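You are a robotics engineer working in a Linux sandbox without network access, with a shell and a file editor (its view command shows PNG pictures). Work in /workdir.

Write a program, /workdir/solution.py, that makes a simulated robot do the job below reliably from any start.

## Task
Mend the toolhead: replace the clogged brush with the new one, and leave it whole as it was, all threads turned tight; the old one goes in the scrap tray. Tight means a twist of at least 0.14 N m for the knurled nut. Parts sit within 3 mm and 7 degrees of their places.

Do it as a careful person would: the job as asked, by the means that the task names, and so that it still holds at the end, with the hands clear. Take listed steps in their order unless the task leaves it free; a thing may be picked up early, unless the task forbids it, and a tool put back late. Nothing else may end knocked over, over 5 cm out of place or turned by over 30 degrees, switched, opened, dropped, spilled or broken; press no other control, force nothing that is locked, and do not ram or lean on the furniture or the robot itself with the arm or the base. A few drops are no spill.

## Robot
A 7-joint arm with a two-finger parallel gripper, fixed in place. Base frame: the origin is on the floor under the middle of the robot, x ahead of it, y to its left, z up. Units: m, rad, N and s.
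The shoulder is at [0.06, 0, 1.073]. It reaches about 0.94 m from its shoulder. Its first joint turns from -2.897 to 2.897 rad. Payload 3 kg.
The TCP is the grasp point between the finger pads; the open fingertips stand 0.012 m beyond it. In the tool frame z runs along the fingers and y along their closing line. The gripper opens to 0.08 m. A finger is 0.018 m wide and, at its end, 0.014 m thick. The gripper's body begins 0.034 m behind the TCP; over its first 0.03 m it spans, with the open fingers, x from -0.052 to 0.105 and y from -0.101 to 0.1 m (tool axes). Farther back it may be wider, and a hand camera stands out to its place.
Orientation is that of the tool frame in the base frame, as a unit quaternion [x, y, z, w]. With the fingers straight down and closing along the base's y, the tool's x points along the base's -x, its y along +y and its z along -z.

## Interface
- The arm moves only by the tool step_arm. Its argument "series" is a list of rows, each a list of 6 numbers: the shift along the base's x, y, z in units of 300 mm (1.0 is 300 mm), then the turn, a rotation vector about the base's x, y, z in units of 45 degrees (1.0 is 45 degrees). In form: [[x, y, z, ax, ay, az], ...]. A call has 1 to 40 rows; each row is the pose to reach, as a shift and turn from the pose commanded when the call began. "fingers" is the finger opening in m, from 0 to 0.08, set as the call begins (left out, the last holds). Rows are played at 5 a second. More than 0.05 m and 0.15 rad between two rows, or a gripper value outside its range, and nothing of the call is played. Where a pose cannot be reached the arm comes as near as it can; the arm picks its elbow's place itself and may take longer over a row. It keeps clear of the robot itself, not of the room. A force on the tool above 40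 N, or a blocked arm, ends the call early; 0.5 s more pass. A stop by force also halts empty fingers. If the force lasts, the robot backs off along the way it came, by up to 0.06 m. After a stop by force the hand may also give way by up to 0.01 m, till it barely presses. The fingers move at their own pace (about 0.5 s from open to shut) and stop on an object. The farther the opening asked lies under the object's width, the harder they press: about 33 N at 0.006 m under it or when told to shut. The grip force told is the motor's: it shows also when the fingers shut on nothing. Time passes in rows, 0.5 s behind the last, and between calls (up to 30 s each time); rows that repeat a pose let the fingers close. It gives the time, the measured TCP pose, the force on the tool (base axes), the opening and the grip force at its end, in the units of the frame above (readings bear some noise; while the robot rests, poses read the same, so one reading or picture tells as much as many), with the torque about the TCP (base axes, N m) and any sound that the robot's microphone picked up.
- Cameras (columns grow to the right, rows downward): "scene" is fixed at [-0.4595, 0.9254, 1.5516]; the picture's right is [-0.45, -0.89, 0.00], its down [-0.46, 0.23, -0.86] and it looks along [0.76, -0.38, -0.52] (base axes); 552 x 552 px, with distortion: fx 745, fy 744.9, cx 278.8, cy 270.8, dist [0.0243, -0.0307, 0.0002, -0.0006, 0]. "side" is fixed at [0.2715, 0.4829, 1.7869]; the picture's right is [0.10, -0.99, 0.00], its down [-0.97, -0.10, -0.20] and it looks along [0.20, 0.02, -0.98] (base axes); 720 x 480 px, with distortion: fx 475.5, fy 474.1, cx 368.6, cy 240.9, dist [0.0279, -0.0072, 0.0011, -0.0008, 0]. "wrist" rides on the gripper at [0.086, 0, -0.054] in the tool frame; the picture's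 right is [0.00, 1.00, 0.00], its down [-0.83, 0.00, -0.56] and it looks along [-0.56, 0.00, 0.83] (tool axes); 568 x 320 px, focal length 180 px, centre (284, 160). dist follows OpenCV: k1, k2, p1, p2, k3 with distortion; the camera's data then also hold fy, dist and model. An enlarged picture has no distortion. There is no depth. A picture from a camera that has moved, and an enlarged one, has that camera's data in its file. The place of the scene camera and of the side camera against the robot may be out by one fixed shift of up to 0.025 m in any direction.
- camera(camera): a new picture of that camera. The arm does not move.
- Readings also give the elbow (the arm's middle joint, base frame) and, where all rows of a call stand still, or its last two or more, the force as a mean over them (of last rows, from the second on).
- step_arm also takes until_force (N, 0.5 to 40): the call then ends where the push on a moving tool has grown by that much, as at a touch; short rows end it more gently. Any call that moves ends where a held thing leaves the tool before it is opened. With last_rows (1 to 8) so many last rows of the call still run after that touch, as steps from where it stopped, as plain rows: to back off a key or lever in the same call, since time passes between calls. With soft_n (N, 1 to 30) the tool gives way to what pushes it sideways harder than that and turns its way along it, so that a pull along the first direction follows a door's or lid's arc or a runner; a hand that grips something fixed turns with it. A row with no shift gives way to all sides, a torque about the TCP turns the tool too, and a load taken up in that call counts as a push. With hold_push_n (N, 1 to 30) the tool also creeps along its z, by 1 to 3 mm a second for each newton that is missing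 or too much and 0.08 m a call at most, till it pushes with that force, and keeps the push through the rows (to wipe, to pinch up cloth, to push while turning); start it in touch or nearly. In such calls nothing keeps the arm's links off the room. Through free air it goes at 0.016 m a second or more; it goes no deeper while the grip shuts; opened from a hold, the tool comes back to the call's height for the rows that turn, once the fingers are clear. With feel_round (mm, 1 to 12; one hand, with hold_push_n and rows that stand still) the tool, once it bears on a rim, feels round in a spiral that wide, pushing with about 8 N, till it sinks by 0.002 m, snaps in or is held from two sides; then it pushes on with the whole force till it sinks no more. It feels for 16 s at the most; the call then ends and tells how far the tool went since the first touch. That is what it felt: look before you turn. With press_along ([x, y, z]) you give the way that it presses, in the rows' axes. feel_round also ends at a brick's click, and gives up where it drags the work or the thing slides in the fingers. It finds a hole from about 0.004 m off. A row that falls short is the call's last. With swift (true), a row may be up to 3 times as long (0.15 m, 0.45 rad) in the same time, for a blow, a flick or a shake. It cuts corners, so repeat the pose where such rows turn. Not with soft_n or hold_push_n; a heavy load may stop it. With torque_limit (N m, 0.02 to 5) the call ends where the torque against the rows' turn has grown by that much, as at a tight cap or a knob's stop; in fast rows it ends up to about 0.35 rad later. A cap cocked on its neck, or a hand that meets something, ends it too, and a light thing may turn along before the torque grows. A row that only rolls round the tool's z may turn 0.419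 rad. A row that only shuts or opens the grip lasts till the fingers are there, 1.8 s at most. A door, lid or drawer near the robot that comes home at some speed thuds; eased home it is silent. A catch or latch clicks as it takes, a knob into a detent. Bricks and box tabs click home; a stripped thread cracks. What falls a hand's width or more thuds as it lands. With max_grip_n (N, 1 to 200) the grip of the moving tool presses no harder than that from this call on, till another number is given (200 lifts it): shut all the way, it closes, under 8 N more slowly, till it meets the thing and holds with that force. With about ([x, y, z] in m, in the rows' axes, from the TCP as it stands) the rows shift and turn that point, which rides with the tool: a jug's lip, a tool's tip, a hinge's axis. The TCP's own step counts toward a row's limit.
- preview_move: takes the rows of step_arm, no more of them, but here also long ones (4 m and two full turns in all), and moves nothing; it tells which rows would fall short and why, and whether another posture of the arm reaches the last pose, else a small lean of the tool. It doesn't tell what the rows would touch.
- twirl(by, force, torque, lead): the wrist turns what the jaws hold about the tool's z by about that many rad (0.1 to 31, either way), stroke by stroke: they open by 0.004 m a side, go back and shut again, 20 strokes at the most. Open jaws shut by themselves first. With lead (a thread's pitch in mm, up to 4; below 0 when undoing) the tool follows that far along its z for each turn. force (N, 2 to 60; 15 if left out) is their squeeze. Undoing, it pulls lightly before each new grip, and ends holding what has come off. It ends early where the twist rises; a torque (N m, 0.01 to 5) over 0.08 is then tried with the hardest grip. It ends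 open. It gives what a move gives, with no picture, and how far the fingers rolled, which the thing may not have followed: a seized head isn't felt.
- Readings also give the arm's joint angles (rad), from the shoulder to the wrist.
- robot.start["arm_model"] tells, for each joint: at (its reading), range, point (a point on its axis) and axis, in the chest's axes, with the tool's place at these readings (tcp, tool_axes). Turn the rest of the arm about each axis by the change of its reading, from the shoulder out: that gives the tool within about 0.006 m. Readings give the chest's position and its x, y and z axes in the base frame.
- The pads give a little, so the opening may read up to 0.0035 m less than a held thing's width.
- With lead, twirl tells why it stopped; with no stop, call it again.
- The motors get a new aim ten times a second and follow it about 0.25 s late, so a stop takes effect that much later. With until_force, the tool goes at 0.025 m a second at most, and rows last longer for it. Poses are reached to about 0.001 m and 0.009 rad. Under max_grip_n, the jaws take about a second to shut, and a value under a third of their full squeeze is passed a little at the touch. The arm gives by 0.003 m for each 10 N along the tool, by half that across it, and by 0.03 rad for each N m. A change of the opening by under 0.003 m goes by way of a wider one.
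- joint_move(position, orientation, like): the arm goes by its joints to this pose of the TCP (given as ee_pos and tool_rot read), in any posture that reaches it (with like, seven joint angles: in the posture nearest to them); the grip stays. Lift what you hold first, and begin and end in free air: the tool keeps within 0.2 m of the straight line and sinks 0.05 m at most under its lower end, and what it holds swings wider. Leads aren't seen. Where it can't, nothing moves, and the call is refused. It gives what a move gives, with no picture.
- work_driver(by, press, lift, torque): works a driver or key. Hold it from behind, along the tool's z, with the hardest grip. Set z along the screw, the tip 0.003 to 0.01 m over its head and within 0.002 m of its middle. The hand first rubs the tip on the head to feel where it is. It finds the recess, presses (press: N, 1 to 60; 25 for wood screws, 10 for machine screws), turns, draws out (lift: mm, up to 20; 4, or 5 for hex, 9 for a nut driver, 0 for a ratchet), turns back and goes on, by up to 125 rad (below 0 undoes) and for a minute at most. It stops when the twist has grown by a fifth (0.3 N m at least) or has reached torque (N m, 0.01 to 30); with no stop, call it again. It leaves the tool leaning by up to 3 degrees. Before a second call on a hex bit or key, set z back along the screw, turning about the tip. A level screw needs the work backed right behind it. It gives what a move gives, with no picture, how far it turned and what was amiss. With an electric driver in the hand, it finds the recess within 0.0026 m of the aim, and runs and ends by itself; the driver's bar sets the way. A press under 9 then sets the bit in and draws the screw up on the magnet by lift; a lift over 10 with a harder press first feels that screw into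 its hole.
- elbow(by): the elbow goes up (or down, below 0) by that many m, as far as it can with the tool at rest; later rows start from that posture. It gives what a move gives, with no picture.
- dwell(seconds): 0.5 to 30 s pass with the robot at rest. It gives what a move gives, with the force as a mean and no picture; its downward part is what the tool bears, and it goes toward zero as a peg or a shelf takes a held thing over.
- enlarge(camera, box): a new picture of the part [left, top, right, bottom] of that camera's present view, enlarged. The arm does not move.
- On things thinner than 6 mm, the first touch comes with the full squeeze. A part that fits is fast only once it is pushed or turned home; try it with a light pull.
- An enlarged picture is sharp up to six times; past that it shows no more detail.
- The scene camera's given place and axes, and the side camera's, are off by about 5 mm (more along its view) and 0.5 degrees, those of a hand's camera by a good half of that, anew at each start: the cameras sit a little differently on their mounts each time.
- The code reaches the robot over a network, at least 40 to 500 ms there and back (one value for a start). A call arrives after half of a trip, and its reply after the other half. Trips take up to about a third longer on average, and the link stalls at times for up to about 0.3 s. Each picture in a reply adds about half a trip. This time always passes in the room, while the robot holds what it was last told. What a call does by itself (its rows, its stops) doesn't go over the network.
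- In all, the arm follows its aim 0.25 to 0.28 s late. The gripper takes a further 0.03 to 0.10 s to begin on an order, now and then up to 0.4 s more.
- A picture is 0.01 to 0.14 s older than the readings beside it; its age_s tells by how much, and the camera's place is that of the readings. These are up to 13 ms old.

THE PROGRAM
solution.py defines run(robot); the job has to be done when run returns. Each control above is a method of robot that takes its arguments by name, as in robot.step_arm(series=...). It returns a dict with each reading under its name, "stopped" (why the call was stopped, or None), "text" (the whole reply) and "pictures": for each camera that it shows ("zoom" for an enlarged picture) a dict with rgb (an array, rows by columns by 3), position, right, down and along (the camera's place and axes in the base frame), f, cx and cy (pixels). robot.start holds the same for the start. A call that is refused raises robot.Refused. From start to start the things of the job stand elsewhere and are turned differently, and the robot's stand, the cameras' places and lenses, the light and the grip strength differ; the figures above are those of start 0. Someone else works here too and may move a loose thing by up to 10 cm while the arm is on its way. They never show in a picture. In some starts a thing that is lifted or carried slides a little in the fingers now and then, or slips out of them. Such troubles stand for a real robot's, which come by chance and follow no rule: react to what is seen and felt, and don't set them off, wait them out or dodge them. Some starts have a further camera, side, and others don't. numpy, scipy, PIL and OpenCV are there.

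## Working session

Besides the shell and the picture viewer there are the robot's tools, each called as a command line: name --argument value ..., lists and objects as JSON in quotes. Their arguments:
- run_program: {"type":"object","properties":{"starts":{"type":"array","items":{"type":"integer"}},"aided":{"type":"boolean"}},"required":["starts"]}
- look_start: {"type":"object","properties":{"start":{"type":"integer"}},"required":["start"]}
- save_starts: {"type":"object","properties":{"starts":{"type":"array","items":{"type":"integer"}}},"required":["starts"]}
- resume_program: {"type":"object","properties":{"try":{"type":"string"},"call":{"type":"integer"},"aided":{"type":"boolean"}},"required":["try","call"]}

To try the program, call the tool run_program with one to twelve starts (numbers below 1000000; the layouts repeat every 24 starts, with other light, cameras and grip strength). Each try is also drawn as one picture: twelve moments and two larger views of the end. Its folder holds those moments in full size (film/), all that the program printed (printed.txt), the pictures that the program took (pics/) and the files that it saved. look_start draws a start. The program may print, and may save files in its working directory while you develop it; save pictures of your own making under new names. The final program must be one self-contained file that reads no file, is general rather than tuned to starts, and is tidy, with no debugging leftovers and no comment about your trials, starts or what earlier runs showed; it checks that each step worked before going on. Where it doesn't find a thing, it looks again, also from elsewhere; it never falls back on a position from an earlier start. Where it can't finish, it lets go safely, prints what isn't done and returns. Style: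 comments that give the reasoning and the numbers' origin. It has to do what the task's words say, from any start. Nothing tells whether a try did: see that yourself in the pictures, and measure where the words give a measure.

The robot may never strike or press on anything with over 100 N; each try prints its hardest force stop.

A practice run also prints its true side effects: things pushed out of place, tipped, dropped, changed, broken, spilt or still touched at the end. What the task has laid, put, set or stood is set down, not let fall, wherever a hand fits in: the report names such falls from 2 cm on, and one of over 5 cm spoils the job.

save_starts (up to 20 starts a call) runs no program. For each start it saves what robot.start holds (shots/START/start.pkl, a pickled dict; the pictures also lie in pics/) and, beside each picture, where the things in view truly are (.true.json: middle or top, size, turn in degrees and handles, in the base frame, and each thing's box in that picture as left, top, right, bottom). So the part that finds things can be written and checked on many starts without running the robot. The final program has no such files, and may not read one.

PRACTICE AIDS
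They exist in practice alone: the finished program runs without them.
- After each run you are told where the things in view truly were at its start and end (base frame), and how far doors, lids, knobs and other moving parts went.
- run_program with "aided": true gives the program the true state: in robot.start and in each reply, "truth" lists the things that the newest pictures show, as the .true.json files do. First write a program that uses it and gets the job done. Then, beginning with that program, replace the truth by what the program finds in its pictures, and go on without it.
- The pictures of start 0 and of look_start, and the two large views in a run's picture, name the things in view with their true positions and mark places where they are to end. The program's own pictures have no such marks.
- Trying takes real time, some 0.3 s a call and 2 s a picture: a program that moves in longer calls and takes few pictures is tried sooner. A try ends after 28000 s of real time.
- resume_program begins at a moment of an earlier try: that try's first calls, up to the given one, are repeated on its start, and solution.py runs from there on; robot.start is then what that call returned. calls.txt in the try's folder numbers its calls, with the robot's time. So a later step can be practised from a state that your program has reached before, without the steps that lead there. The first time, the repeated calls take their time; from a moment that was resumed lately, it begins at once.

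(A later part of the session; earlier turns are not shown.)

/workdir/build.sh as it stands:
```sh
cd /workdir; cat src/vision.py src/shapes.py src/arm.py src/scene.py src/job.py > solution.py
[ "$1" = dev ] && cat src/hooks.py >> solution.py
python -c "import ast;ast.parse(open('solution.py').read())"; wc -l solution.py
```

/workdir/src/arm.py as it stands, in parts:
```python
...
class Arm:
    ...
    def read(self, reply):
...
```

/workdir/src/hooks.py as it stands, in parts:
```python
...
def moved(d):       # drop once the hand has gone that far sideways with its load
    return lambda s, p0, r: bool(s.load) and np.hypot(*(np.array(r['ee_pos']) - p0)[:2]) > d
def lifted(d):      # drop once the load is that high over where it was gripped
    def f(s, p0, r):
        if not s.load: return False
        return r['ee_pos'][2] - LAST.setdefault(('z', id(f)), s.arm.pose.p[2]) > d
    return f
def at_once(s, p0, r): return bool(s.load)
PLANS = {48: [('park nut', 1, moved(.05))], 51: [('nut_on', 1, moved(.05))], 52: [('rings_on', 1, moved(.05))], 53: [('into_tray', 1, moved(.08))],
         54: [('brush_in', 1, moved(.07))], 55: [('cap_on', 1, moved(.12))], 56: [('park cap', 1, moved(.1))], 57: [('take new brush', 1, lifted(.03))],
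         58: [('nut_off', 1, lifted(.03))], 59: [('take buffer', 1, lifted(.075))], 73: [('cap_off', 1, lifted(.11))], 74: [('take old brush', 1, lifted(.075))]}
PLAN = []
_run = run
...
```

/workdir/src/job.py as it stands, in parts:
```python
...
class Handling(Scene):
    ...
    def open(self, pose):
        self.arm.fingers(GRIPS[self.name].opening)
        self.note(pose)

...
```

```bash
cd /workdir && sed -n 1,290p src/job.py
```

```text
# ---------------------------------------------------------------------------------------------
# Taking and putting
# ---------------------------------------------------------------------------------------------

@dataclass
class Grip:
    """How a part is gripped. The heights are the TCP's along the part, in mm, as it stands, lies or is upside down."""
    width: float
    opening: float
    standing: float
    lying: float
    upside_down: float = 0
    tilts: tuple = (0, 0.3, 0.55)       # for a standing part, the best first; they lean toward what is far away


GRIPS = {"cap": Grip(44 * MM, 0.07, 78, 86, 25, (0, 0.3, 0.55, 0.8)),
         # Held by its top, so that the palm stays over the brush's tip when the nut is on its thread.
         "nut": Grip(32 * MM, 0.055, 46, 32, 6),
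         # An upright hand meets the brush's tip before it gets down to the rings; leaning 50 degrees it holds both.
         "buffer": Grip(21 * MM, 0.04, 12, 6, 0, (0.87,)),
         "sleeve": Grip(21 * MM, 0.04, 12, 6, 0, (0.87,)),
         # Taken with the hand leaning back, it lies nearly level once the hand leans forward.
         "old brush": Grip(8 * MM, 0.03, 90, 75, tilts=(-0.78, -0.65)),
         # By the shaft above the rings, which ride on its collar.
         "new brush": Grip(7 * MM, 0.03, 99, 75)}


class Handling(Scene):
    def lean(self):
        """The hand's tilt at which the held part is upright."""
        return np.arctan2(self.held.axis[0], -self.held.axis[2])

    def grip_at(self, name, yaw, tilt):
        """The stance that grips a part, the fingertips 1.5 mm or more over what it rests on."""
        pose, grip = self.places[name], GRIPS[name]
        if is_level(pose):          # the closing line goes square across it, clear of the rings that it carries
            yaw += wrap(2 * (np.arctan2(pose.axis[1], pose.axis[0]) - yaw)) / 2
            height = grip.lying + 12 * len(self.threaded(name))
            if name not in BRUSHES and heading(yaw) @ pose.axis < 0:      # near the end that the hand leans to
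                height = top_of(SHAPES[name]) / MM - height
        elif pose.axis[2] > 0:      # no deeper than leaves 3 mm between the palm and the part's top
            depth = (PALM - 3 * MM - grip.width / 2 * abs(np.sin(tilt))) / np.cos(tilt)
            height = max(grip.standing, (top_of(SHAPES[name]) - depth) / MM)
        else:
            height = grip.upside_down
        point = pose.out(height * MM * UP)
        lowest = self.floor(point[None])[0, 2] + (1.5 + 12 * np.cos(tilt) + 9 * abs(np.sin(tilt))) * MM
        return stance([*point[:2], max(point[2], lowest)], yaw, tilt)

    def plan_grip(self, name):
        """The best stance to take a part with, such that it can then be put where it belongs."""
        pose, ignore = self.places[name], self.together(name)
        yaws, tilts = self.yaws(pose.p), GRIPS[name].tilts
        if is_level(pose):
            top = np.arctan2(pose.axis[1], pose.axis[0])
            along = [yaw for yaw in top + np.pi * np.arange(-2, 4) if yaws[0] <= yaw <= yaws[-1]]
            # Leaning 45 degrees toward its top, the hand stands it up by leaning as far back.
            cost, s = self.best([self.grip_at(name, yaw, 0.8) for yaw in along
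                                 if np.cos(yaw - top) > 0 or name in RINGS], ignore)
            if cost < 4 and name != "old brush":
                return s
            # Else it is taken from above, and laid down again in a better place.
            return self.first_easy(self.best([self.grip_at(name, yaw, tilt) for yaw in along], ignore)
                                   for tilt in (0, 0.25, -0.25, 0.5, 0.8))
        if pose.axis[2] < 0 and name not in RINGS:
            tilts = (-0.6,)       # to be laid on its side first
        elif name in RINGS and not any(name in self.threaded(brush) for brush in BRUSHES):
            tilts = (0.7, 0.3, 0)      # more would bring the hand's body down on the table
        options = []
        for tilt in tilts:
            cost, s = self.best([self.grip_at(name, yaw, tilt) for yaw in yaws], ignore)
            if not self.on_head(name):
                point = self.seat(name).out(GRIPS[name].standing * MM * UP)
                cost += self.best([stance(point, yaw, tilt) for yaw in self.yaws(point)], self.together("dock"))[0]
            options.append((cost + 4 * abs(tilt - tilts[0]), s))
        return min(options, key=lambda option: option[0])[1]

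    def descend(self, goal, opening):
        """Comes down to a stance with the fingers that far open."""
        arm = self.arm
        arm.fingers(opening)
        arm.settle(at_height(goal, arm.pose.p[2]))
        if arm.slide(goal, stride=0.02) and arm.pose.p[2] - goal[2] > 4 * MM:
            raise Trouble("the hand met something on its way down")
        arm.settle(at_height(goal, max(goal[2], arm.pose.p[2] - MM)))

    def shut(self, name):
        """Shuts the fingers on a part, and checks its width; the pads give by up to 3.5 mm."""
        arm = self.arm
        arm.fingers(0.0)
        if not -4 * MM < arm.opening - GRIPS[name].width < 3 * MM:
            self.lose(name)
            raise Trouble(f"the fingers missed the {name}")
        # The pads centre it between them and square it to their closing line.
        self.held = arm.pose.inverse() * self.places[name]
        if name in RINGS and self.held.axis[2] > 0:      # a ring is the same either way up
            self.held = flipped(RING, self.held)
        self.held = Pose(self.held.p * [1, 0, 1], tool_at(stance([0, 0, 0], 0, self.lean())).R.T)
        self.hold(self.riders(name))

    def hold(self, parts):
        """Notes that these parts are in the fingers."""
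        self.arm.gripped, self.load = self.arm.opening, parts
        for part in parts:
            del self.places[part]

    def grip(self, name):
        """Goes to a part and shuts the fingers on it."""
        goal = self.approach(lambda: self.plan_grip(name))
        self.require(name)
        self.descend(self.grip_at(name, *goal[3:]), GRIPS[name].opening)
        self.shut(name)

    def comes_free(self, twist=0.0):
        """Raises the held part by 1 cm, turning it, and weighs it. If the toolhead came along, it is set back.

        A part weighs under 0.7 N, and the toolhead, which only stands in its dock, over 2 N.
        """
        arm = self.arm
        before = arm.stance
        arm.move(before + [0, 0, 6 * MM, twist, 0], pace=1.5 * MM)
        # The last way is straight up, so that rubbing in the dock adds to the weight instead of hiding it.
        arm.move(at_height(arm.stance, before[2] + 10 * MM), pace=3 * MM)
        if arm.load() < 1.3:
            return True
        arm.slide(at_height(arm.stance, before[2]))
        return False

    def lift(self):
        """Draws the load straight up and aloft, gently, since it has to come off or out of its post."""
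        arm = self.arm
        start = arm.stance
        if arm.slide(self.aloft(start), force=6, stride=0.025):
            name = self.name
            arm.slide(start)
            self.let_go(arm.pose * self.held)
            raise Trouble(f"the {name} is caught")

    def take(self, name):
        self.grip(name)
        self.lift()

    def note(self, pose):
        """Notes that the load is out of the fingers, in that pose."""
        for part, height in self.load.items():
            self.places[part] = pose * Pose(height * UP)
        self.load = {}

    def open(self, pose):
        self.arm.fingers(GRIPS[self.name].opening)
        self.note(pose)

    def let_go(self, pose):
        self.open(pose)
        self.arm.move(self.aloft(self.arm.stance), pace=0.015)

    def leave(self, pose, within=6 * MM):
        """Lets go, and looks whether the parts are where they were put. If not, they will be searched for."""
        arm, name, load = self.arm, self.name, self.load
        self.let_go(pose)
        if abs(arm.stance[4]) > 0.4:
            self.travel(self.lookout(middle_of(SHAPES[name], pose), 0.8))
        if self.measure(name, within):
            return
        # A light part can cling to a finger and come up with it. Then the fingers shut on it again.
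        arm.fingers(0.0)
        if arm.opening > GRIPS[name].width / 2:
            self.hold(load)
            raise Trouble(f"the {name} clung to a finger")
        arm.fingers(GRIPS[name].opening)
        self.lose(*load)
        raise Trouble(f"the {name} is not where it was put")

    def upright(self, foot, yaw):
        """The stance that stands the held part upright with its foot there."""
        return stance(foot - tool_at(stance([0, 0, 0], yaw, self.lean())).R @ self.held.p, yaw, self.lean())

    def plan_upright(self, feet, ignore=()):
        """A stance that stands the held part on one of these points, the first if that is easy."""
        return self.first_easy(self.best([self.upright(foot, yaw) for yaw in self.yaws(foot)], ignore) for foot in feet)

    def lower(self, foot, mouth, slack=4 * MM, tip=None):
        """Lowers the held part till it rests with its foot at that point, or no more than slack over it.

        It is lined up over the height mouth. tip is the height of a brush's tip that the palm must not meet.
        """
        arm, yaw = self.arm, self.arm.stance[3]

        def aim(offset=np.zeros(3)):
            self.measure_held()
            return self.upright(foot + offset, yaw)

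        goal = aim()
        arm.settle(at_height(goal, arm.pose.p[2]))
        over = goal[2] + mouth - foot[2] + 0.012
        if arm.pose.p[2] > over + 0.02:
            arm.slide(at_height(goal, over), stride=0.06)
            goal = aim()
        # Where it catches on a rim, it is raised a little and tried 1.8 mm to each side.
        for side in range(5):
            arm.settle(at_height(goal, arm.pose.p[2]))
            bottom = max(goal[2] - 12 * MM, goal[2] + self.table.z + 2 * MM - arm.hull(goal)[:, 2].min())
            if tip and abs(goal[4]) < 0.75:
                bottom = max(bottom, tip + 2 * MM - PALM / np.cos(goal[4]))
            arm.slide(at_height(goal, bottom))
            rest = arm.pose.p[2] - goal[2]
            if rest < -10.5 * MM:
                raise Trouble(f"the {self.name} finds nothing to rest on")
            # No rim stops the cap 12 to 40 mm short, so then it has slid that far in the fingers.
            if rest < max(slack, bottom - goal[2] + 2 * MM) or self.name == "cap" and 0.012 < rest < 0.04:
                return
            if self.name == "cap" and abs(foot[2] + rest - self.brush_tip()) < 5 * MM:
                self.held = flipped(CAP, self.held)
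                raise Trouble("the cap stops on the brush's tip, so its closed end is down")
            arm.slide(at_height(arm.stance, arm.pose.p[2] + 4 * MM), force=6)
            goal = aim(1.8 * MM * heading(yaw + side * np.pi / 2))
        raise Trouble(f"the {self.name} does not go down")

    def park(self):
        """Stands the held part on the table."""
        goal = self.approach(lambda: self.plan_upright(self.parking()))
        foot = self.floor((tool_at(goal) * self.held).p[None])[0]
        self.lower(foot, foot[2], slack=8 * MM)
        self.leave(Pose(foot), 14 * MM)

    def lay(self, spots, allowed, into=()):
        """Lays the held part on its side at one of the floor points that spots gives, its top in an allowed direction.

        into names the thing that it is laid in, if any.
        """
        arm, name = self.arm, self.name
        self.measure_held()

        def laid(spot, yaw):
            # A brush is let down foot first, 10 degrees off level, which keeps the hand over the tray's rim.
            tilt = self.lean() - np.sign(self.lean()) * (1.4 if name in BRUSHES else np.pi / 2)
            part = tool_at(stance([0, 0, 0], yaw, tilt)) * self.held
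            lowest = np.vstack(rims(self.shape_of(self.load), part))[:, 2].min()
            s = stance(spot - [*middle_of(SHAPES[name], part)[:2], lowest], yaw, tilt)
            s[2] += max(spot[2] + 2 * MM - arm.hull(s)[:, 2].min(), 0)
            return s, np.arctan2(part.axis[1], part.axis[0])

        def plan(spot):
            ways = [laid(spot, yaw) for yaw in self.yaws(spot)]
            return self.best([s for s, top in ways if allowed(top, spot)], into)

        goal = self.approach(lambda: self.first_easy(map(plan, spots())))
        for thing in into:
            self.require(thing, 8 * MM)
        middle = middle_of(SHAPES[name], tool_at(goal) * self.held)
        spot = min(spots(), key=lambda point: np.linalg.norm(point - middle))
        self.measure_held()
        goal, top = laid(spot, goal[3])
        arm.settle(at_height(goal, arm.pose.p[2]))
        if not arm.slide(at_height(goal, goal[2] + 0.025), stride=0.06):
            arm.slide(at_height(goal, goal[2] - 3 * MM), force=2.5)
        if arm.pose.p[2] - goal[2] > 0.012:
            raise Trouble(f"the {name} does not get down")
        self.leave(lying(name, top).moved(spot), 12 * MM)

    def lay_handy(self):
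        """Lays the held part on the table with its top toward the robot's left, where a leaning hand reaches well."""
        self.lay(self.parking, lambda top, spot: np.cos(top - self.arm.bearing(spot) - 2.2) > 0.85)

    def recover(self, trouble):
        """Gets the hand clear after a trouble. What it still carries, it keeps."""
        arm = self.arm
        if self.goal is not None and not isinstance(trouble, Slipped):
            self.shunned.append(self.goal)
        if self.load and isinstance(trouble, Slipped):
            self.lose(*self.load)
            arm.gripped, width = None, arm.gripped
            arm.load()
            arm.gripped = width
        if self.load and (not arm.gripped or arm.empty()):
            self.lose(*self.load)
            self.open(arm.pose * self.held)
        elif not self.load:
            arm.fingers(min(arm.opening + 0.015, 0.08))
        elif not self.comes_free():      # it has taken hold on the toolhead after all
            self.leave(self.seat(self.name))
        if "cap" in self.places or self.load:
            top = self.aloft(arm.stance)
            if arm.pose.p[2] < top[2]:
                arm.slide(top, force=8, stride=0.03)
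        # The reach of each stance is reckoned with the elbow up.
        arm.call("elbow", by=0.2)
```

```bash
cd /workdir && sed -n 290,545p src/job.py; cat show.sh
```

```text
# ---------------------------------------------------------------------------------------------
# The job
# ---------------------------------------------------------------------------------------------

class Job(Handling):
    def __init__(self, robot):
        super().__init__(robot)
        self.camera = robot.start["pictures"]["scene"]
        self.ready = False      # the table is mapped and the camera calibrated
        self.laid = False       # the old brush was set down in the tray, and did not just fall in
        self.tight = False      # the nut
        self.fast = False       # the cap
        self.checked = False    # the last look

    def look_round(self):
        self.survey(self.camera)
        self.measure_toolhead()
        self.ready = True

    def cap_off(self):
        self.grip("cap")
        # A straight pull would lift the whole toolhead; a small twist pops the cap, and it must rise meanwhile,
        # or it snaps on again. The first twist is toward the middle of the wrist's range.
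        way = np.sign(self.yaws(self.arm.pose.p).mean() - self.arm.stance[3])
        if not any(self.comes_free(way * twist) for twist in (0.25, 0.5, -0.5)):
            self.let_go(self.seat("cap"))
            raise Trouble("the cap does not come off")
        self.lift()

    def nut_stance(self, yaw):
        """Upright over the nut, the palm 3 mm clear of the brush's tip; the fingertips then hold its top 5 mm."""
        return stance([*self.places["dock"].p[:2], self.brush_tip() - PALM + 3 * MM], yaw, 0)

    def down_to_nut(self, yaw):
        self.approach(lambda: self.nut_stance(yaw))
        self.require("nut")
        self.descend(self.nut_stance(yaw), 0.05)

    def nut_off(self):
        """Undoes the nut in strokes over the wrist's whole range; its 22 rad take five.

        The toolhead hangs on it meanwhile, square in its dock, and sinks away as the thread ends.
        So the nut is never let go half off, where it would fall back askew and bind.
        """
        arm, yaws = self.arm, self.yaws(self.places["dock"].p)
        self.down_to_nut(yaws[1])
        for stroke in range(1, 9):
            self.shut("nut")
            if self.comes_free(yaws[-2] - yaws[1]):
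                return self.lift()
            self.open(self.seat("nut").moved(THREAD * min(stroke / 5, 1) * UP))
            arm.move(self.nut_stance(yaws[1]))
            arm.settle(self.nut_stance(yaws[1]))
        raise Trouble("the nut does not come off")

    def rings_on(self):
        """Threads the held rings on the new brush, wherever that stands."""
        height = RING_SEATS[len(self.threaded("new brush"))]

        def foot():
            return self.places["new brush"].out(height * UP)

        self.approach(lambda: self.plan_upright([foot()], self.together("new brush")))
        self.require("new brush")
        tip = self.places["new brush"].p[2] + BRUSH_LENGTH
        self.lower(foot(), tip, slack=8 * MM, tip=tip)
        self.leave(Pose(foot()))

    def into_tray(self):
        def along_tray(top, _):
            return abs(np.sin(top - self.places["tray"].yaw)) < 0.55

        try:
            self.lay(lambda: [self.places["tray"].out(FLOORS["tray"] * UP)], along_tray, ("tray",))
        finally:
            self.laid = not self.load

    def mount(self, rise=0.0):
        """Lowers the held part onto or into the toolhead, till it rests that high over its seat. Gives that pose."""
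        name = self.name
        self.approach(lambda: self.plan_upright([self.seat(name).p], self.together("dock")))
        self.measure("dock")
        pose = self.seat(name).moved(rise * UP)
        if name == "new brush":
            self.lower(pose.p, self.table.z + top_of(DOCK), slack=6 * MM)
        else:
            self.lower(pose.p, self.brush_tip(), tip=self.brush_tip() if name == "nut" else None)
        return pose

    def brush_in(self):
        self.leave(self.mount())

    def nut_on(self):
        self.leave(self.mount(THREAD))

    def tighten(self):
        """Turns the nut down to 0.23 N m: well over the 0.14 asked for, and under the 0.3 at which the pads slip."""
        arm = self.arm
        self.down_to_nut(arm.bearing(self.places["dock"].p) + 0.8)
        for _ in range(6):
            stopped = arm.call("twirl", by=7.5, force=20, torque=0.23, lead=1.5)["stopped"] or ""
            if stopped:
                break
            arm.settle(self.nut_stance(arm.stance[3]))
        arm.fingers(0.055)
        arm.move(self.aloft(arm.stance), pace=0.015)
        if not self.identify("nut", self.seat("nut"), self.two_views("nut", self.seat("nut"))):
            self.lose("nut")
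            raise Trouble("the nut is not on the toolhead")
        # A nut that binds askew gives the twist too, but stands high.
        if self.places["nut"].p[2] - self.seat("nut").p[2] > THREAD / 2:
            self.nut_off()
            raise Trouble("the nut did not run down its thread")
        if "rose to the torque" not in stopped:
            raise Trouble("the nut is not tight yet")
        self.tight = True

    def cap_on(self):
        pose = self.mount()
        # Held aslant it would swing under the push, so it is then gripped anew.
        if abs(self.lean()) > 0.6:
            self.leave(pose)
        self.press_cap()

    def press_cap(self):
        """Pushes the cap home, no harder than it needs, and tries it with a light pull."""
        arm = self.arm
        if not self.load:
            self.grip("cap")
        for force in (14, 22, 32):
            rows = [[0, 0, -k * MM, 0, 0, 0] for k in range(2, 27, 2)]
            if not arm.play(rows, until_force=force):
                arm.play(-np.array(rows))
            if not self.comes_free():
                self.leave(self.seat("cap"))
                self.fast = True
                return
            arm.slide(at_height(arm.stance, arm.pose.p[2] - 0.012))
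        raise Trouble("the cap does not hold")

    def last_look(self):
        """Someone may have moved the tray or the brush in it meanwhile."""
        self.travel(self.lookout(self.places["tray"].p, 0.0))
        self.glance(self.arm.view())
        self.require("tray", 8 * MM)
        self.require("old brush", 12 * MM)
        self.checked = True

    def scrapped(self):
        pose = self.places.get("old brush")
        return self.laid and pose is not None and self.over("tray", pose.out(np.outer([0, BRUSH_LENGTH], UP))).all()

    def missing(self):
        """The parts that the toolhead still lacks, in the order in which they go on."""
        brush = self.on_head("new brush")
        rings = self.threaded("new brush") if brush else []
        there = {"new brush": brush, "buffer": rings[:1] == RINGS[:1], "sleeve": rings == RINGS,
                 "nut": self.tight, "cap": self.fast}
        return [name for name in there if not there[name]]

    def where_to(self):
        """The step that puts the held part where it has to go now."""
        name = self.name
        if name == "old brush":
            return self.into_tray
        if abs(self.lean()) > 1.05:
            return self.lay_handy
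        if name == "new brush":
            return self.brush_in
        if name in RINGS and name not in self.lost:
            rings = self.threaded("new brush") + list(self.load)
            if rings == RINGS[:len(rings)] and not is_level(self.places["new brush"]):
                return self.rings_on
        elif name == self.missing()[0] and name not in self.lost:
            return self.nut_on if name == "nut" else self.cap_on
        return self.park

    def next_step(self):
        """The step that the state of things calls for, so the work goes on from wherever a trouble left it."""
        if not self.ready:
            return self.look_round
        if self.lost and self.name not in self.lost:
            return partial(self.find, next(name for name in SHAPES if name in self.lost))
        if self.load:
            return self.where_to()
        part = next(iter(self.missing()), None)
        if part not in (None, "cap") and self.on_head("cap"):
            return self.cap_off
        if part not in (None, "cap", "nut") and self.on_head("nut"):
            return self.nut_off
        # The rings go straight from the old brush onto the new one, and ride on that into the toolhead.
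        for brush in BRUSHES:
            rings = self.threaded(brush)
            if rings and (brush == "old brush" or rings != RINGS[:len(rings)]):
                return partial(self.take, "buffer" if "sleeve" in self.riders("buffer") else rings[-1])
        if not self.scrapped():
            return partial(self.take, "old brush")
        if part is None:
            return None if self.checked else self.last_look
        if part in ("nut", "cap") and self.on_head(part):
            return self.tighten if part == "nut" else self.press_cap
        return partial(self.take, part)

    def work(self):
        """Does step after step. A whole job has 17; the rest is for second tries."""
        troubles = 0
        for _ in range(70):
            step, self.goal = self.next_step(), None
            if step is None:
                return
            try:
                step()
            except Trouble as trouble:
                print("Trouble:", trouble)
                troubles += 1
                if troubles > 14:
                    break
                with suppress(Trouble):
                    self.recover(trouble)
        raise Hopeless("too many tries")

    def withdraw(self):
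        """Sets down what the hand still holds, on a bare spot or else where it is, and gets clear."""
        arm = self.arm
        with suppress(Trouble):
            if self.load:
                (self.park if abs(self.lean()) < 1.05 else self.lay_handy)()
        with suppress(Trouble):
            if self.load:
                arm.slide(at_height(arm.stance, self.table.z), stride=0.02)
                self.let_go(arm.pose * self.held)
        with suppress(Trouble):
            arm.slide(at_height(arm.stance, arm.pose.p[2] + 0.04), force=8, stride=0.04)

    def undone(self):
        if not self.ready:
            return ["all of the job"]
        return ([] if self.scrapped() else ["the old brush is not in the tray"]) + [
            f"the {name} is not fitted" for name in self.missing()]


def run(robot):
    job = Job(robot)
    try:
        job.work()
    except Hopeless as reason:
        print("Stopping:", reason)
    job.withdraw()
    undone = job.undone()
    print("Not done: " + "; ".join(undone) if undone else "The toolhead is mended, and the old brush is in the tray.")
for r in "$@"; do echo "=== $r"; grep -v '^  File\|^    \S\|^     *[~^]\|^Trace\|^  error\|^truth' runs/$r/log.txt | cut -c1-220; done
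```

```bash
cd /workdir && python - <<'E'
import re
s=open('src/hooks.py').read()
i=s.index('PLANS = {'); j=s.index('PLAN = []')
s=s[:i]+"""PLANS = {72: [('park nut', 1, moved(.05))], 76: [('park cap', 1, moved(.06))], 78: [('park cap', 1, moved(.12))], 80: [('cap_on', 1, moved(.06))],
         82: [('nut_on', 1, moved(.07))], 97: [('cap_off', 1, lifted(.11))]}
"""+s[j:]
open('src/hooks.py','w').write(s)
E
cp -r src old/src_v2d; bash build.sh dev
```

```text
1999 solution.py
```

run_program --starts '[72,75,76,77,78,79,80,81,82,83,97,98]' --aided true

```text
start 72: the program ran to its end; ended at 1321 s after 664 calls; force stops 0; side effects: none; picture: runs/031_start72/film.png
truly, at the start (base frame, m): new brush middle [0.364, 0.485, 0.806], turned -29.0 degrees; knurled nut middle [0.474, 0.474, 0.834], turned -45.0 degrees; storage cap middle [0.474, 0.474, 0.849], turned -45.0 degrees; clogged brush middle [0.474, 0.474, 0.832], turned -45.0 degrees; scrap tray top [0.754, 0.394, 0.744], turned -15.0 degrees; brush block middle [0.333, 0.502, 0.766], turned -29.0 degrees; toolhead body middle [0.474, 0.474, 0.783], turned -45.0 degrees
truly, at the end (base frame, m): new brush middle [0.475, 0.475, 0.832], turned -67.0 degrees; rubber buffer middle [0.475, 0.474, 0.834], turned 82.0 degrees; brass sleeve middle [0.475, 0.474, 0.846], turned 82.0 degrees; knurled nut middle [0.572, 0.36, 0.756], turned 50.0 degrees; storage cap middle [0.26, 0.7, 0.794], turned -60.0 degrees; clogged brush middle [0.452, 0.33, 0.752], turned 80.0 degrees; scrap tray top [0.454, 0.36, 0.744], turned 136.0 degrees; scrap tray middle [0.454, 0.36, 0.755], turned 136.0 degrees; toolhead body middle [0.474, 0.474, 0.783], turned -45.0 degrees; brush block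 middle [0.333, 0.502, 0.766], turned -29.0 degrees; leaflet middle [0.563, 0.721, 0.873], turned -54.0 degrees
END | Trouble: a part slipped from the fingers | Trouble: the hand met something on its way down | Trouble: the hand met something on its way down | Trouble: the hand met something on its way down | Trouble: the hand met something on its way down | Trouble: the hand met something on its way down | Trouble: the hand met something on its way down | Trouble: the hand met something on its way down | Trouble: the hand met something on its way down | Trouble: the hand met something on its way down | Trouble: the hand met something on its way down | Trouble: the hand met something on its way down | Trouble: the hand met something on its way down | Trouble: the hand met something on its way down | Trouble

start 75: the program ran to its end; ended at 825 s after 423 calls; force stops 0; side effects: none; picture: runs/031_start75/film.png
truly, at the start (base frame, m): new brush middle [0.47, 0.591, 0.806], turned -57.0 degrees; knurled nut middle [0.474, 0.474, 0.834], turned -45.0 degrees; storage cap middle [0.474, 0.474, 0.849], turned -45.0 degrees; clogged brush middle [0.474, 0.474, 0.832], turned -45.0 degrees; scrap tray top [0.544, 0.29, 0.744], turned -23.0 degrees; toolhead body middle [0.474, 0.474, 0.783], turned -45.0 degrees; brush block middle [0.451, 0.62, 0.766], turned -57.0 degrees; scrap tray middle [0.544, 0.29, 0.755], turned -23.0 degrees
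truly, at the end (base frame, m): new brush middle [0.472, 0.474, 0.832], turned -50.0 degrees; knurled nut middle [0.474, 0.474, 0.834], turned -42.0 degrees; storage cap middle [0.474, 0.474, 0.849], turned -55.0 degrees; clogged brush middle [0.542, 0.29, 0.752], turned 80.0 degrees; scrap tray top [0.544, 0.29, 0.744], turned -23.0 degrees; scrap tray middle [0.544, 0.29, 0.755], turned -23.0 degrees; toolhead body middle [0.474, 0.474, 0.783], turned -45.0 degrees; brush block middle [0.451, 0.62, 0.766], turned -57.0 degrees
END | Trouble: a part slipped from the fingers | The toolhead is mended, and the old brush is in the tray.

start 76: the program ran to its end; ended at 466 s after 146 calls; force stops 0; side effects: pen guard on the floor; picture: runs/031_start76/film.png
truly, at the start (base frame, m): new brush middle [0.453, 0.61, 0.806], turned -50.0 degrees; knurled nut middle [0.58, 0.58, 0.834], turned -45.0 degrees; storage cap middle [0.58, 0.58, 0.849], turned -45.0 degrees; clogged brush middle [0.58, 0.58, 0.832], turned -45.0 degrees; scrap tray top [0.776, 0.434, 0.744], turned -17.0 degrees
truly, at the end (base frame, m): new brush middle [0.453, 0.61, 0.806], turned -50.0 degrees; brass sleeve middle [0.58, 0.58, 0.846], turned -46.0 degrees; knurled nut middle [0.58, 0.58, 0.834], turned -46.0 degrees; storage cap middle [0.271, 0.179, 0.022], turned 70.0 degrees; clogged brush middle [0.58, 0.58, 0.832], turned -46.0 degrees; scrap tray top [0.777, 0.434, 0.744], turned -17.0 degrees; toolhead body middle [0.58, 0.58, 0.783], turned -46.0 degrees; brush block middle [0.43, 0.637, 0.766], turned -50.0 degrees; leaflet middle [0.664, 0.831, 0.873], turned -45.0 degrees; scrap tray middle [0.777, 0.434, 0.755], turned -17.0 degrees
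END | Trouble: a part slipped from the fingers | Stopping: the cap is nowhere to be seen | Not done: the old brush is not in the tray; the new brush is not fitted; the buffer is not

start 77: the program ran to its end; ended at 779 s after 401 calls; force stops 0; side effects: none; picture: runs/031_start77/film.png
truly, at the start (base frame, m): new brush middle [0.434, 0.784, 0.806], turned -40.0 degrees; knurled nut middle [0.509, 0.58, 0.834], turned -45.0 degrees; storage cap middle [0.509, 0.58, 0.849], turned -45.0 degrees; clogged brush middle [0.509, 0.58, 0.832], turned -45.0 degrees; scrap tray top [0.703, 0.353, 0.744], turned -22.0 degrees; toolhead body middle [0.509, 0.58, 0.783], turned -45.0 degrees
truly, at the end (base frame, m): new brush middle [0.509, 0.579, 0.832], turned -42.0 degrees; knurled nut middle [0.509, 0.58, 0.834], turned -84.0 degrees; storage cap middle [0.509, 0.58, 0.849], turned -46.0 degrees; clogged brush middle [0.7, 0.355, 0.752], turned 64.0 degrees; scrap tray top [0.705, 0.354, 0.744], turned -22.0 degrees; scrap tray middle [0.705, 0.354, 0.755], turned -22.0 degrees; toolhead body middle [0.509, 0.58, 0.783], turned -45.0 degrees; leaflet middle [0.726, 0.662, 0.873], turned -46.0 degrees
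END | The toolhead is mended, and the old brush is in the tray.

start 78: the program ran to its end; ended at 736 s after 387 calls; force stops 0; side effects: none; picture: runs/031_start78/film.png
truly, at the start (base frame, m): new brush middle [0.396, 0.672, 0.806], turned -34.0 degrees; knurled nut middle [0.544, 0.615, 0.834], turned -45.0 degrees; storage cap middle [0.544, 0.615, 0.849], turned -45.0 degrees; clogged brush middle [0.544, 0.615, 0.832], turned -45.0 degrees; scrap tray top [0.62, 0.39, 0.744], turned -57.0 degrees; scrap tray middle [0.62, 0.39, 0.755], turned -57.0 degrees
truly, at the end (base frame, m): new brush middle [0.545, 0.616, 0.832], turned -19.0 degrees; brass sleeve middle [0.544, 0.616, 0.846], turned -23.0 degrees; knurled nut middle [0.545, 0.615, 0.834], turned -27.0 degrees; storage cap middle [0.643, 0.643, 0.762], turned 33.0 degrees; clogged brush middle [0.616, 0.394, 0.752], turned 59.0 degrees; scrap tray top [0.621, 0.389, 0.744], turned -58.0 degrees; toolhead body middle [0.545, 0.615, 0.783], turned -45.0 degrees; brush block middle [0.367, 0.691, 0.766], turned -34.0 degrees; leaflet middle [0.766, 0.768, 0.873], turned -60.0 degrees; scrap tray middle [0.621, 0.389, 0.755], turned -58.0 degrees
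END | Trouble: a part slipped from the fingers | Trouble: the place is out of reach | Trouble: the place is out of reach | Trouble: the place is out of reach | Trouble: the place is out of reach | Trouble: the place is out of reach | Trouble: the place is out of reach | Trouble: the place is out of reach | Trouble: the place is out of reach | Trouble: the place is out of reach | Trouble: the place is out of reach | Trouble: the place is out of reach | Trouble: the place is out of reach | Trouble: the place is out of reach | Trouble: the place is out of reach | Stopping: too many tries | Not done: the cap is not fitted

start 79: the program ran to its end; ended at 878 s after 412 calls; force stops 0; side effects: none; picture: runs/031_start79/film.png
truly, at the start (base frame, m): new brush middle [0.579, 0.628, 0.806], turned -23.0 degrees; knurled nut middle [0.58, 0.509, 0.834], turned -45.0 degrees; storage cap middle [0.58, 0.509, 0.849], turned -45.0 degrees; clogged brush middle [0.58, 0.509, 0.832], turned -45.0 degrees; scrap tray top [0.743, 0.33, 0.744], turned -34.0 degrees; toolhead body middle [0.58, 0.509, 0.783], turned -45.0 degrees
truly, at the end (base frame, m): new brush middle [0.58, 0.508, 0.832], turned -19.0 degrees; knurled nut middle [0.58, 0.509, 0.834], turned -16.0 degrees; storage cap middle [0.58, 0.509, 0.849], turned -63.0 degrees; clogged brush middle [0.742, 0.333, 0.752], turned 37.0 degrees; scrap tray top [0.744, 0.331, 0.744], turned -34.0 degrees; scrap tray middle [0.744, 0.331, 0.755], turned -34.0 degrees; toolhead body middle [0.58, 0.509, 0.783], turned -44.0 degrees; brush block middle [0.547, 0.642, 0.766], turned -23.0 degrees; leaflet middle [0.757, 0.709, 0.873], turned -45.0 degrees
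END | The toolhead is mended, and the old brush is in the tray.

start 80: the program ran to its end; ended at 975 s after 497 calls; force stops 0; side effects: none; picture: runs/031_start80/film.png
truly, at the start (base frame, m): new brush middle [0.447, 0.751, 0.806], turned -40.0 degrees; knurled nut middle [0.474, 0.474, 0.834], turned -45.0 degrees; storage cap middle [0.474, 0.474, 0.849], turned -45.0 degrees; clogged brush middle [0.474, 0.474, 0.832], turned -45.0 degrees; scrap tray top [0.634, 0.336, 0.744], turned -64.0 degrees; scrap tray middle [0.634, 0.336, 0.755], turned -64.0 degrees; toolhead body middle [0.474, 0.474, 0.783], turned -45.0 degrees
truly, at the end (base frame, m): new brush middle [0.474, 0.474, 0.832], turned -40.0 degrees; knurled nut middle [0.474, 0.474, 0.834], turned -1.0 degrees; storage cap middle [0.474, 0.474, 0.849], turned -59.0 degrees; clogged brush middle [0.625, 0.334, 0.752], turned -174.0 degrees; scrap tray top [0.634, 0.336, 0.744], turned -64.0 degrees; scrap tray middle [0.634, 0.336, 0.755], turned -64.0 degrees; toolhead body middle [0.474, 0.474, 0.783], turned -45.0 degrees; leaflet middle [0.762, 0.624, 0.873], turned -49.0 degrees
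END | Trouble: the fingers missed the nut | Trouble: a part slipped from the fingers | The toolhead is mended, and the old brush is in the tray.

start 81: the program ran to its end; ended at 824 s after 396 calls; force stops 0; side effects: none; picture: runs/031_start81/film.png
truly, at the start (base frame, m): new brush middle [0.365, 0.582, 0.806], turned -49.0 degrees; knurled nut middle [0.509, 0.438, 0.834], turned -45.0 degrees; storage cap middle [0.509, 0.438, 0.849], turned -45.0 degrees; clogged brush middle [0.509, 0.438, 0.832], turned -45.0 degrees; scrap tray top [0.738, 0.173, 0.744], turned -10.0 degrees; scrap tray middle [0.738, 0.173, 0.755], turned -10.0 degrees
truly, at the end (base frame, m): new brush middle [0.509, 0.439, 0.832], turned -56.0 degrees; knurled nut middle [0.509, 0.439, 0.834], turned -57.0 degrees; storage cap middle [0.509, 0.439, 0.849], turned -54.0 degrees; clogged brush middle [0.736, 0.177, 0.752], turned 62.0 degrees; scrap tray top [0.74, 0.175, 0.744], turned -9.0 degrees; scrap tray middle [0.74, 0.175, 0.755], turned -9.0 degrees; toolhead body middle [0.509, 0.439, 0.783], turned -46.0 degrees; leaflet middle [0.768, 0.51, 0.873], turned -45.0 degrees
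END | The toolhead is mended, and the old brush is in the tray.

start 82: the program ran to its end; ended at 2802 s after 1539 calls; force stops 0; side effects: none; picture: runs/031_start82/film.png
truly, at the start (base frame, m): new brush middle [0.326, 0.521, 0.806], turned -84.0 degrees; knurled nut middle [0.438, 0.438, 0.834], turned -45.0 degrees; storage cap middle [0.438, 0.438, 0.849], turned -45.0 degrees; clogged brush middle [0.438, 0.438, 0.832], turned -45.0 degrees; scrap tray top [0.672, 0.322, 0.744], turned -70.0 degrees; brush block middle [0.322, 0.555, 0.766], turned -84.0 degrees
truly, at the end (base frame, m): new brush middle [0.439, 0.438, 0.832], turned -88.0 degrees; rubber buffer middle [0.438, 0.438, 0.834], turned -38.0 degrees; brass sleeve middle [0.438, 0.438, 0.846], turned -38.0 degrees; knurled nut middle [0.5, 0.309, 0.756], turned -100.0 degrees; storage cap middle [0.175, 0.705, 0.794], turned -63.0 degrees; clogged brush middle [0.67, 0.323, 0.752], turned 51.0 degrees; scrap tray top [0.672, 0.322, 0.744], turned -70.0 degrees; toolhead body middle [0.439, 0.438, 0.783], turned -45.0 degrees; scrap tray middle [0.672, 0.322, 0.755], turned -70.0 degrees; brush block middle [0.322, 0.555, 0.766], turned -84.0 degrees
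END | Trouble: a part slipped from the fingers | Stopping: too many tries | Not done: the nut is not fitted; the cap is not fitted

start 83: the program ran to its end; ended at 876 s after 439 calls; force stops 0; side effects: none; picture: runs/031_start83/film.png
truly, at the start (base frame, m): new brush middle [0.449, 0.602, 0.806], turned -64.0 degrees; knurled nut middle [0.544, 0.544, 0.834], turned -45.0 degrees; storage cap middle [0.544, 0.544, 0.849], turned -45.0 degrees; clogged brush middle [0.544, 0.544, 0.832], turned -45.0 degrees; scrap tray top [0.793, 0.338, 0.744], turned -32.0 degrees
truly, at the end (base frame, m): new brush middle [0.546, 0.545, 0.832], turned -62.0 degrees; knurled nut middle [0.544, 0.545, 0.834], turned -39.0 degrees; storage cap middle [0.544, 0.545, 0.849], turned -53.0 degrees; clogged brush middle [0.786, 0.337, 0.752], turned 116.0 degrees; scrap tray top [0.794, 0.337, 0.744], turned -32.0 degrees; scrap tray middle [0.794, 0.337, 0.755], turned -32.0 degrees; toolhead body middle [0.544, 0.545, 0.783], turned -44.0 degrees
END | The toolhead is mended, and the old brush is in the tray.

start 97: the program ran to its end; ended at 827 s after 445 calls; force stops 0; side effects: none; picture: runs/031_start97/film.png
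truly, at the start (base frame, m): new brush middle [0.297, 0.768, 0.806], turned -56.0 degrees; knurled nut middle [0.474, 0.615, 0.834], turned -45.0 degrees; storage cap middle [0.474, 0.615, 0.849], turned -45.0 degrees; clogged brush middle [0.474, 0.615, 0.832], turned -45.0 degrees; scrap tray top [0.695, 0.425, 0.744], turned -37.0 degrees
truly, at the end (base frame, m): new brush middle [0.473, 0.615, 0.832], turned -53.0 degrees; knurled nut middle [0.474, 0.615, 0.834], turned -3.0 degrees; storage cap middle [0.474, 0.615, 0.849], turned -48.0 degrees; clogged brush middle [0.693, 0.425, 0.752], turned 58.0 degrees; scrap tray top [0.692, 0.421, 0.744], turned -37.0 degrees; scrap tray middle [0.692, 0.421, 0.755], turned -37.0 degrees; toolhead body middle [0.474, 0.615, 0.783], turned -45.0 degrees
END | Trouble: a part slipped from the fingers | The toolhead is mended, and the old brush is in the tray.

start 98: the program ran to its end; ended at 825 s after 424 calls; force stops 0; side effects: none; picture: runs/031_start98/film.png
truly, at the start (base frame, m): new brush middle [0.406, 0.696, 0.806], turned -13.0 degrees; knurled nut middle [0.438, 0.509, 0.834], turned -45.0 degrees; storage cap middle [0.438, 0.509, 0.849], turned -45.0 degrees; clogged brush middle [0.438, 0.509, 0.832], turned -45.0 degrees; scrap tray top [0.559, 0.382, 0.744], turned -18.0 degrees
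truly, at the end (base frame, m): new brush middle [0.437, 0.509, 0.832], turned -28.0 degrees; knurled nut middle [0.438, 0.509, 0.834], turned -15.0 degrees; storage cap middle [0.438, 0.509, 0.849], turned -66.0 degrees; clogged brush middle [0.558, 0.376, 0.752], turned 125.0 degrees; scrap tray top [0.561, 0.378, 0.744], turned -19.0 degrees; scrap tray middle [0.561, 0.378, 0.755], turned -19.0 degrees; toolhead body middle [0.438, 0.509, 0.783], turned -45.0 degrees; brush block middle [0.372, 0.704, 0.766], turned -13.0 degrees
END | Trouble: the cap is not where it was put | Trouble: a part slipped from the fingers | The toolhead is mended, and the old brush is in the tray.
```

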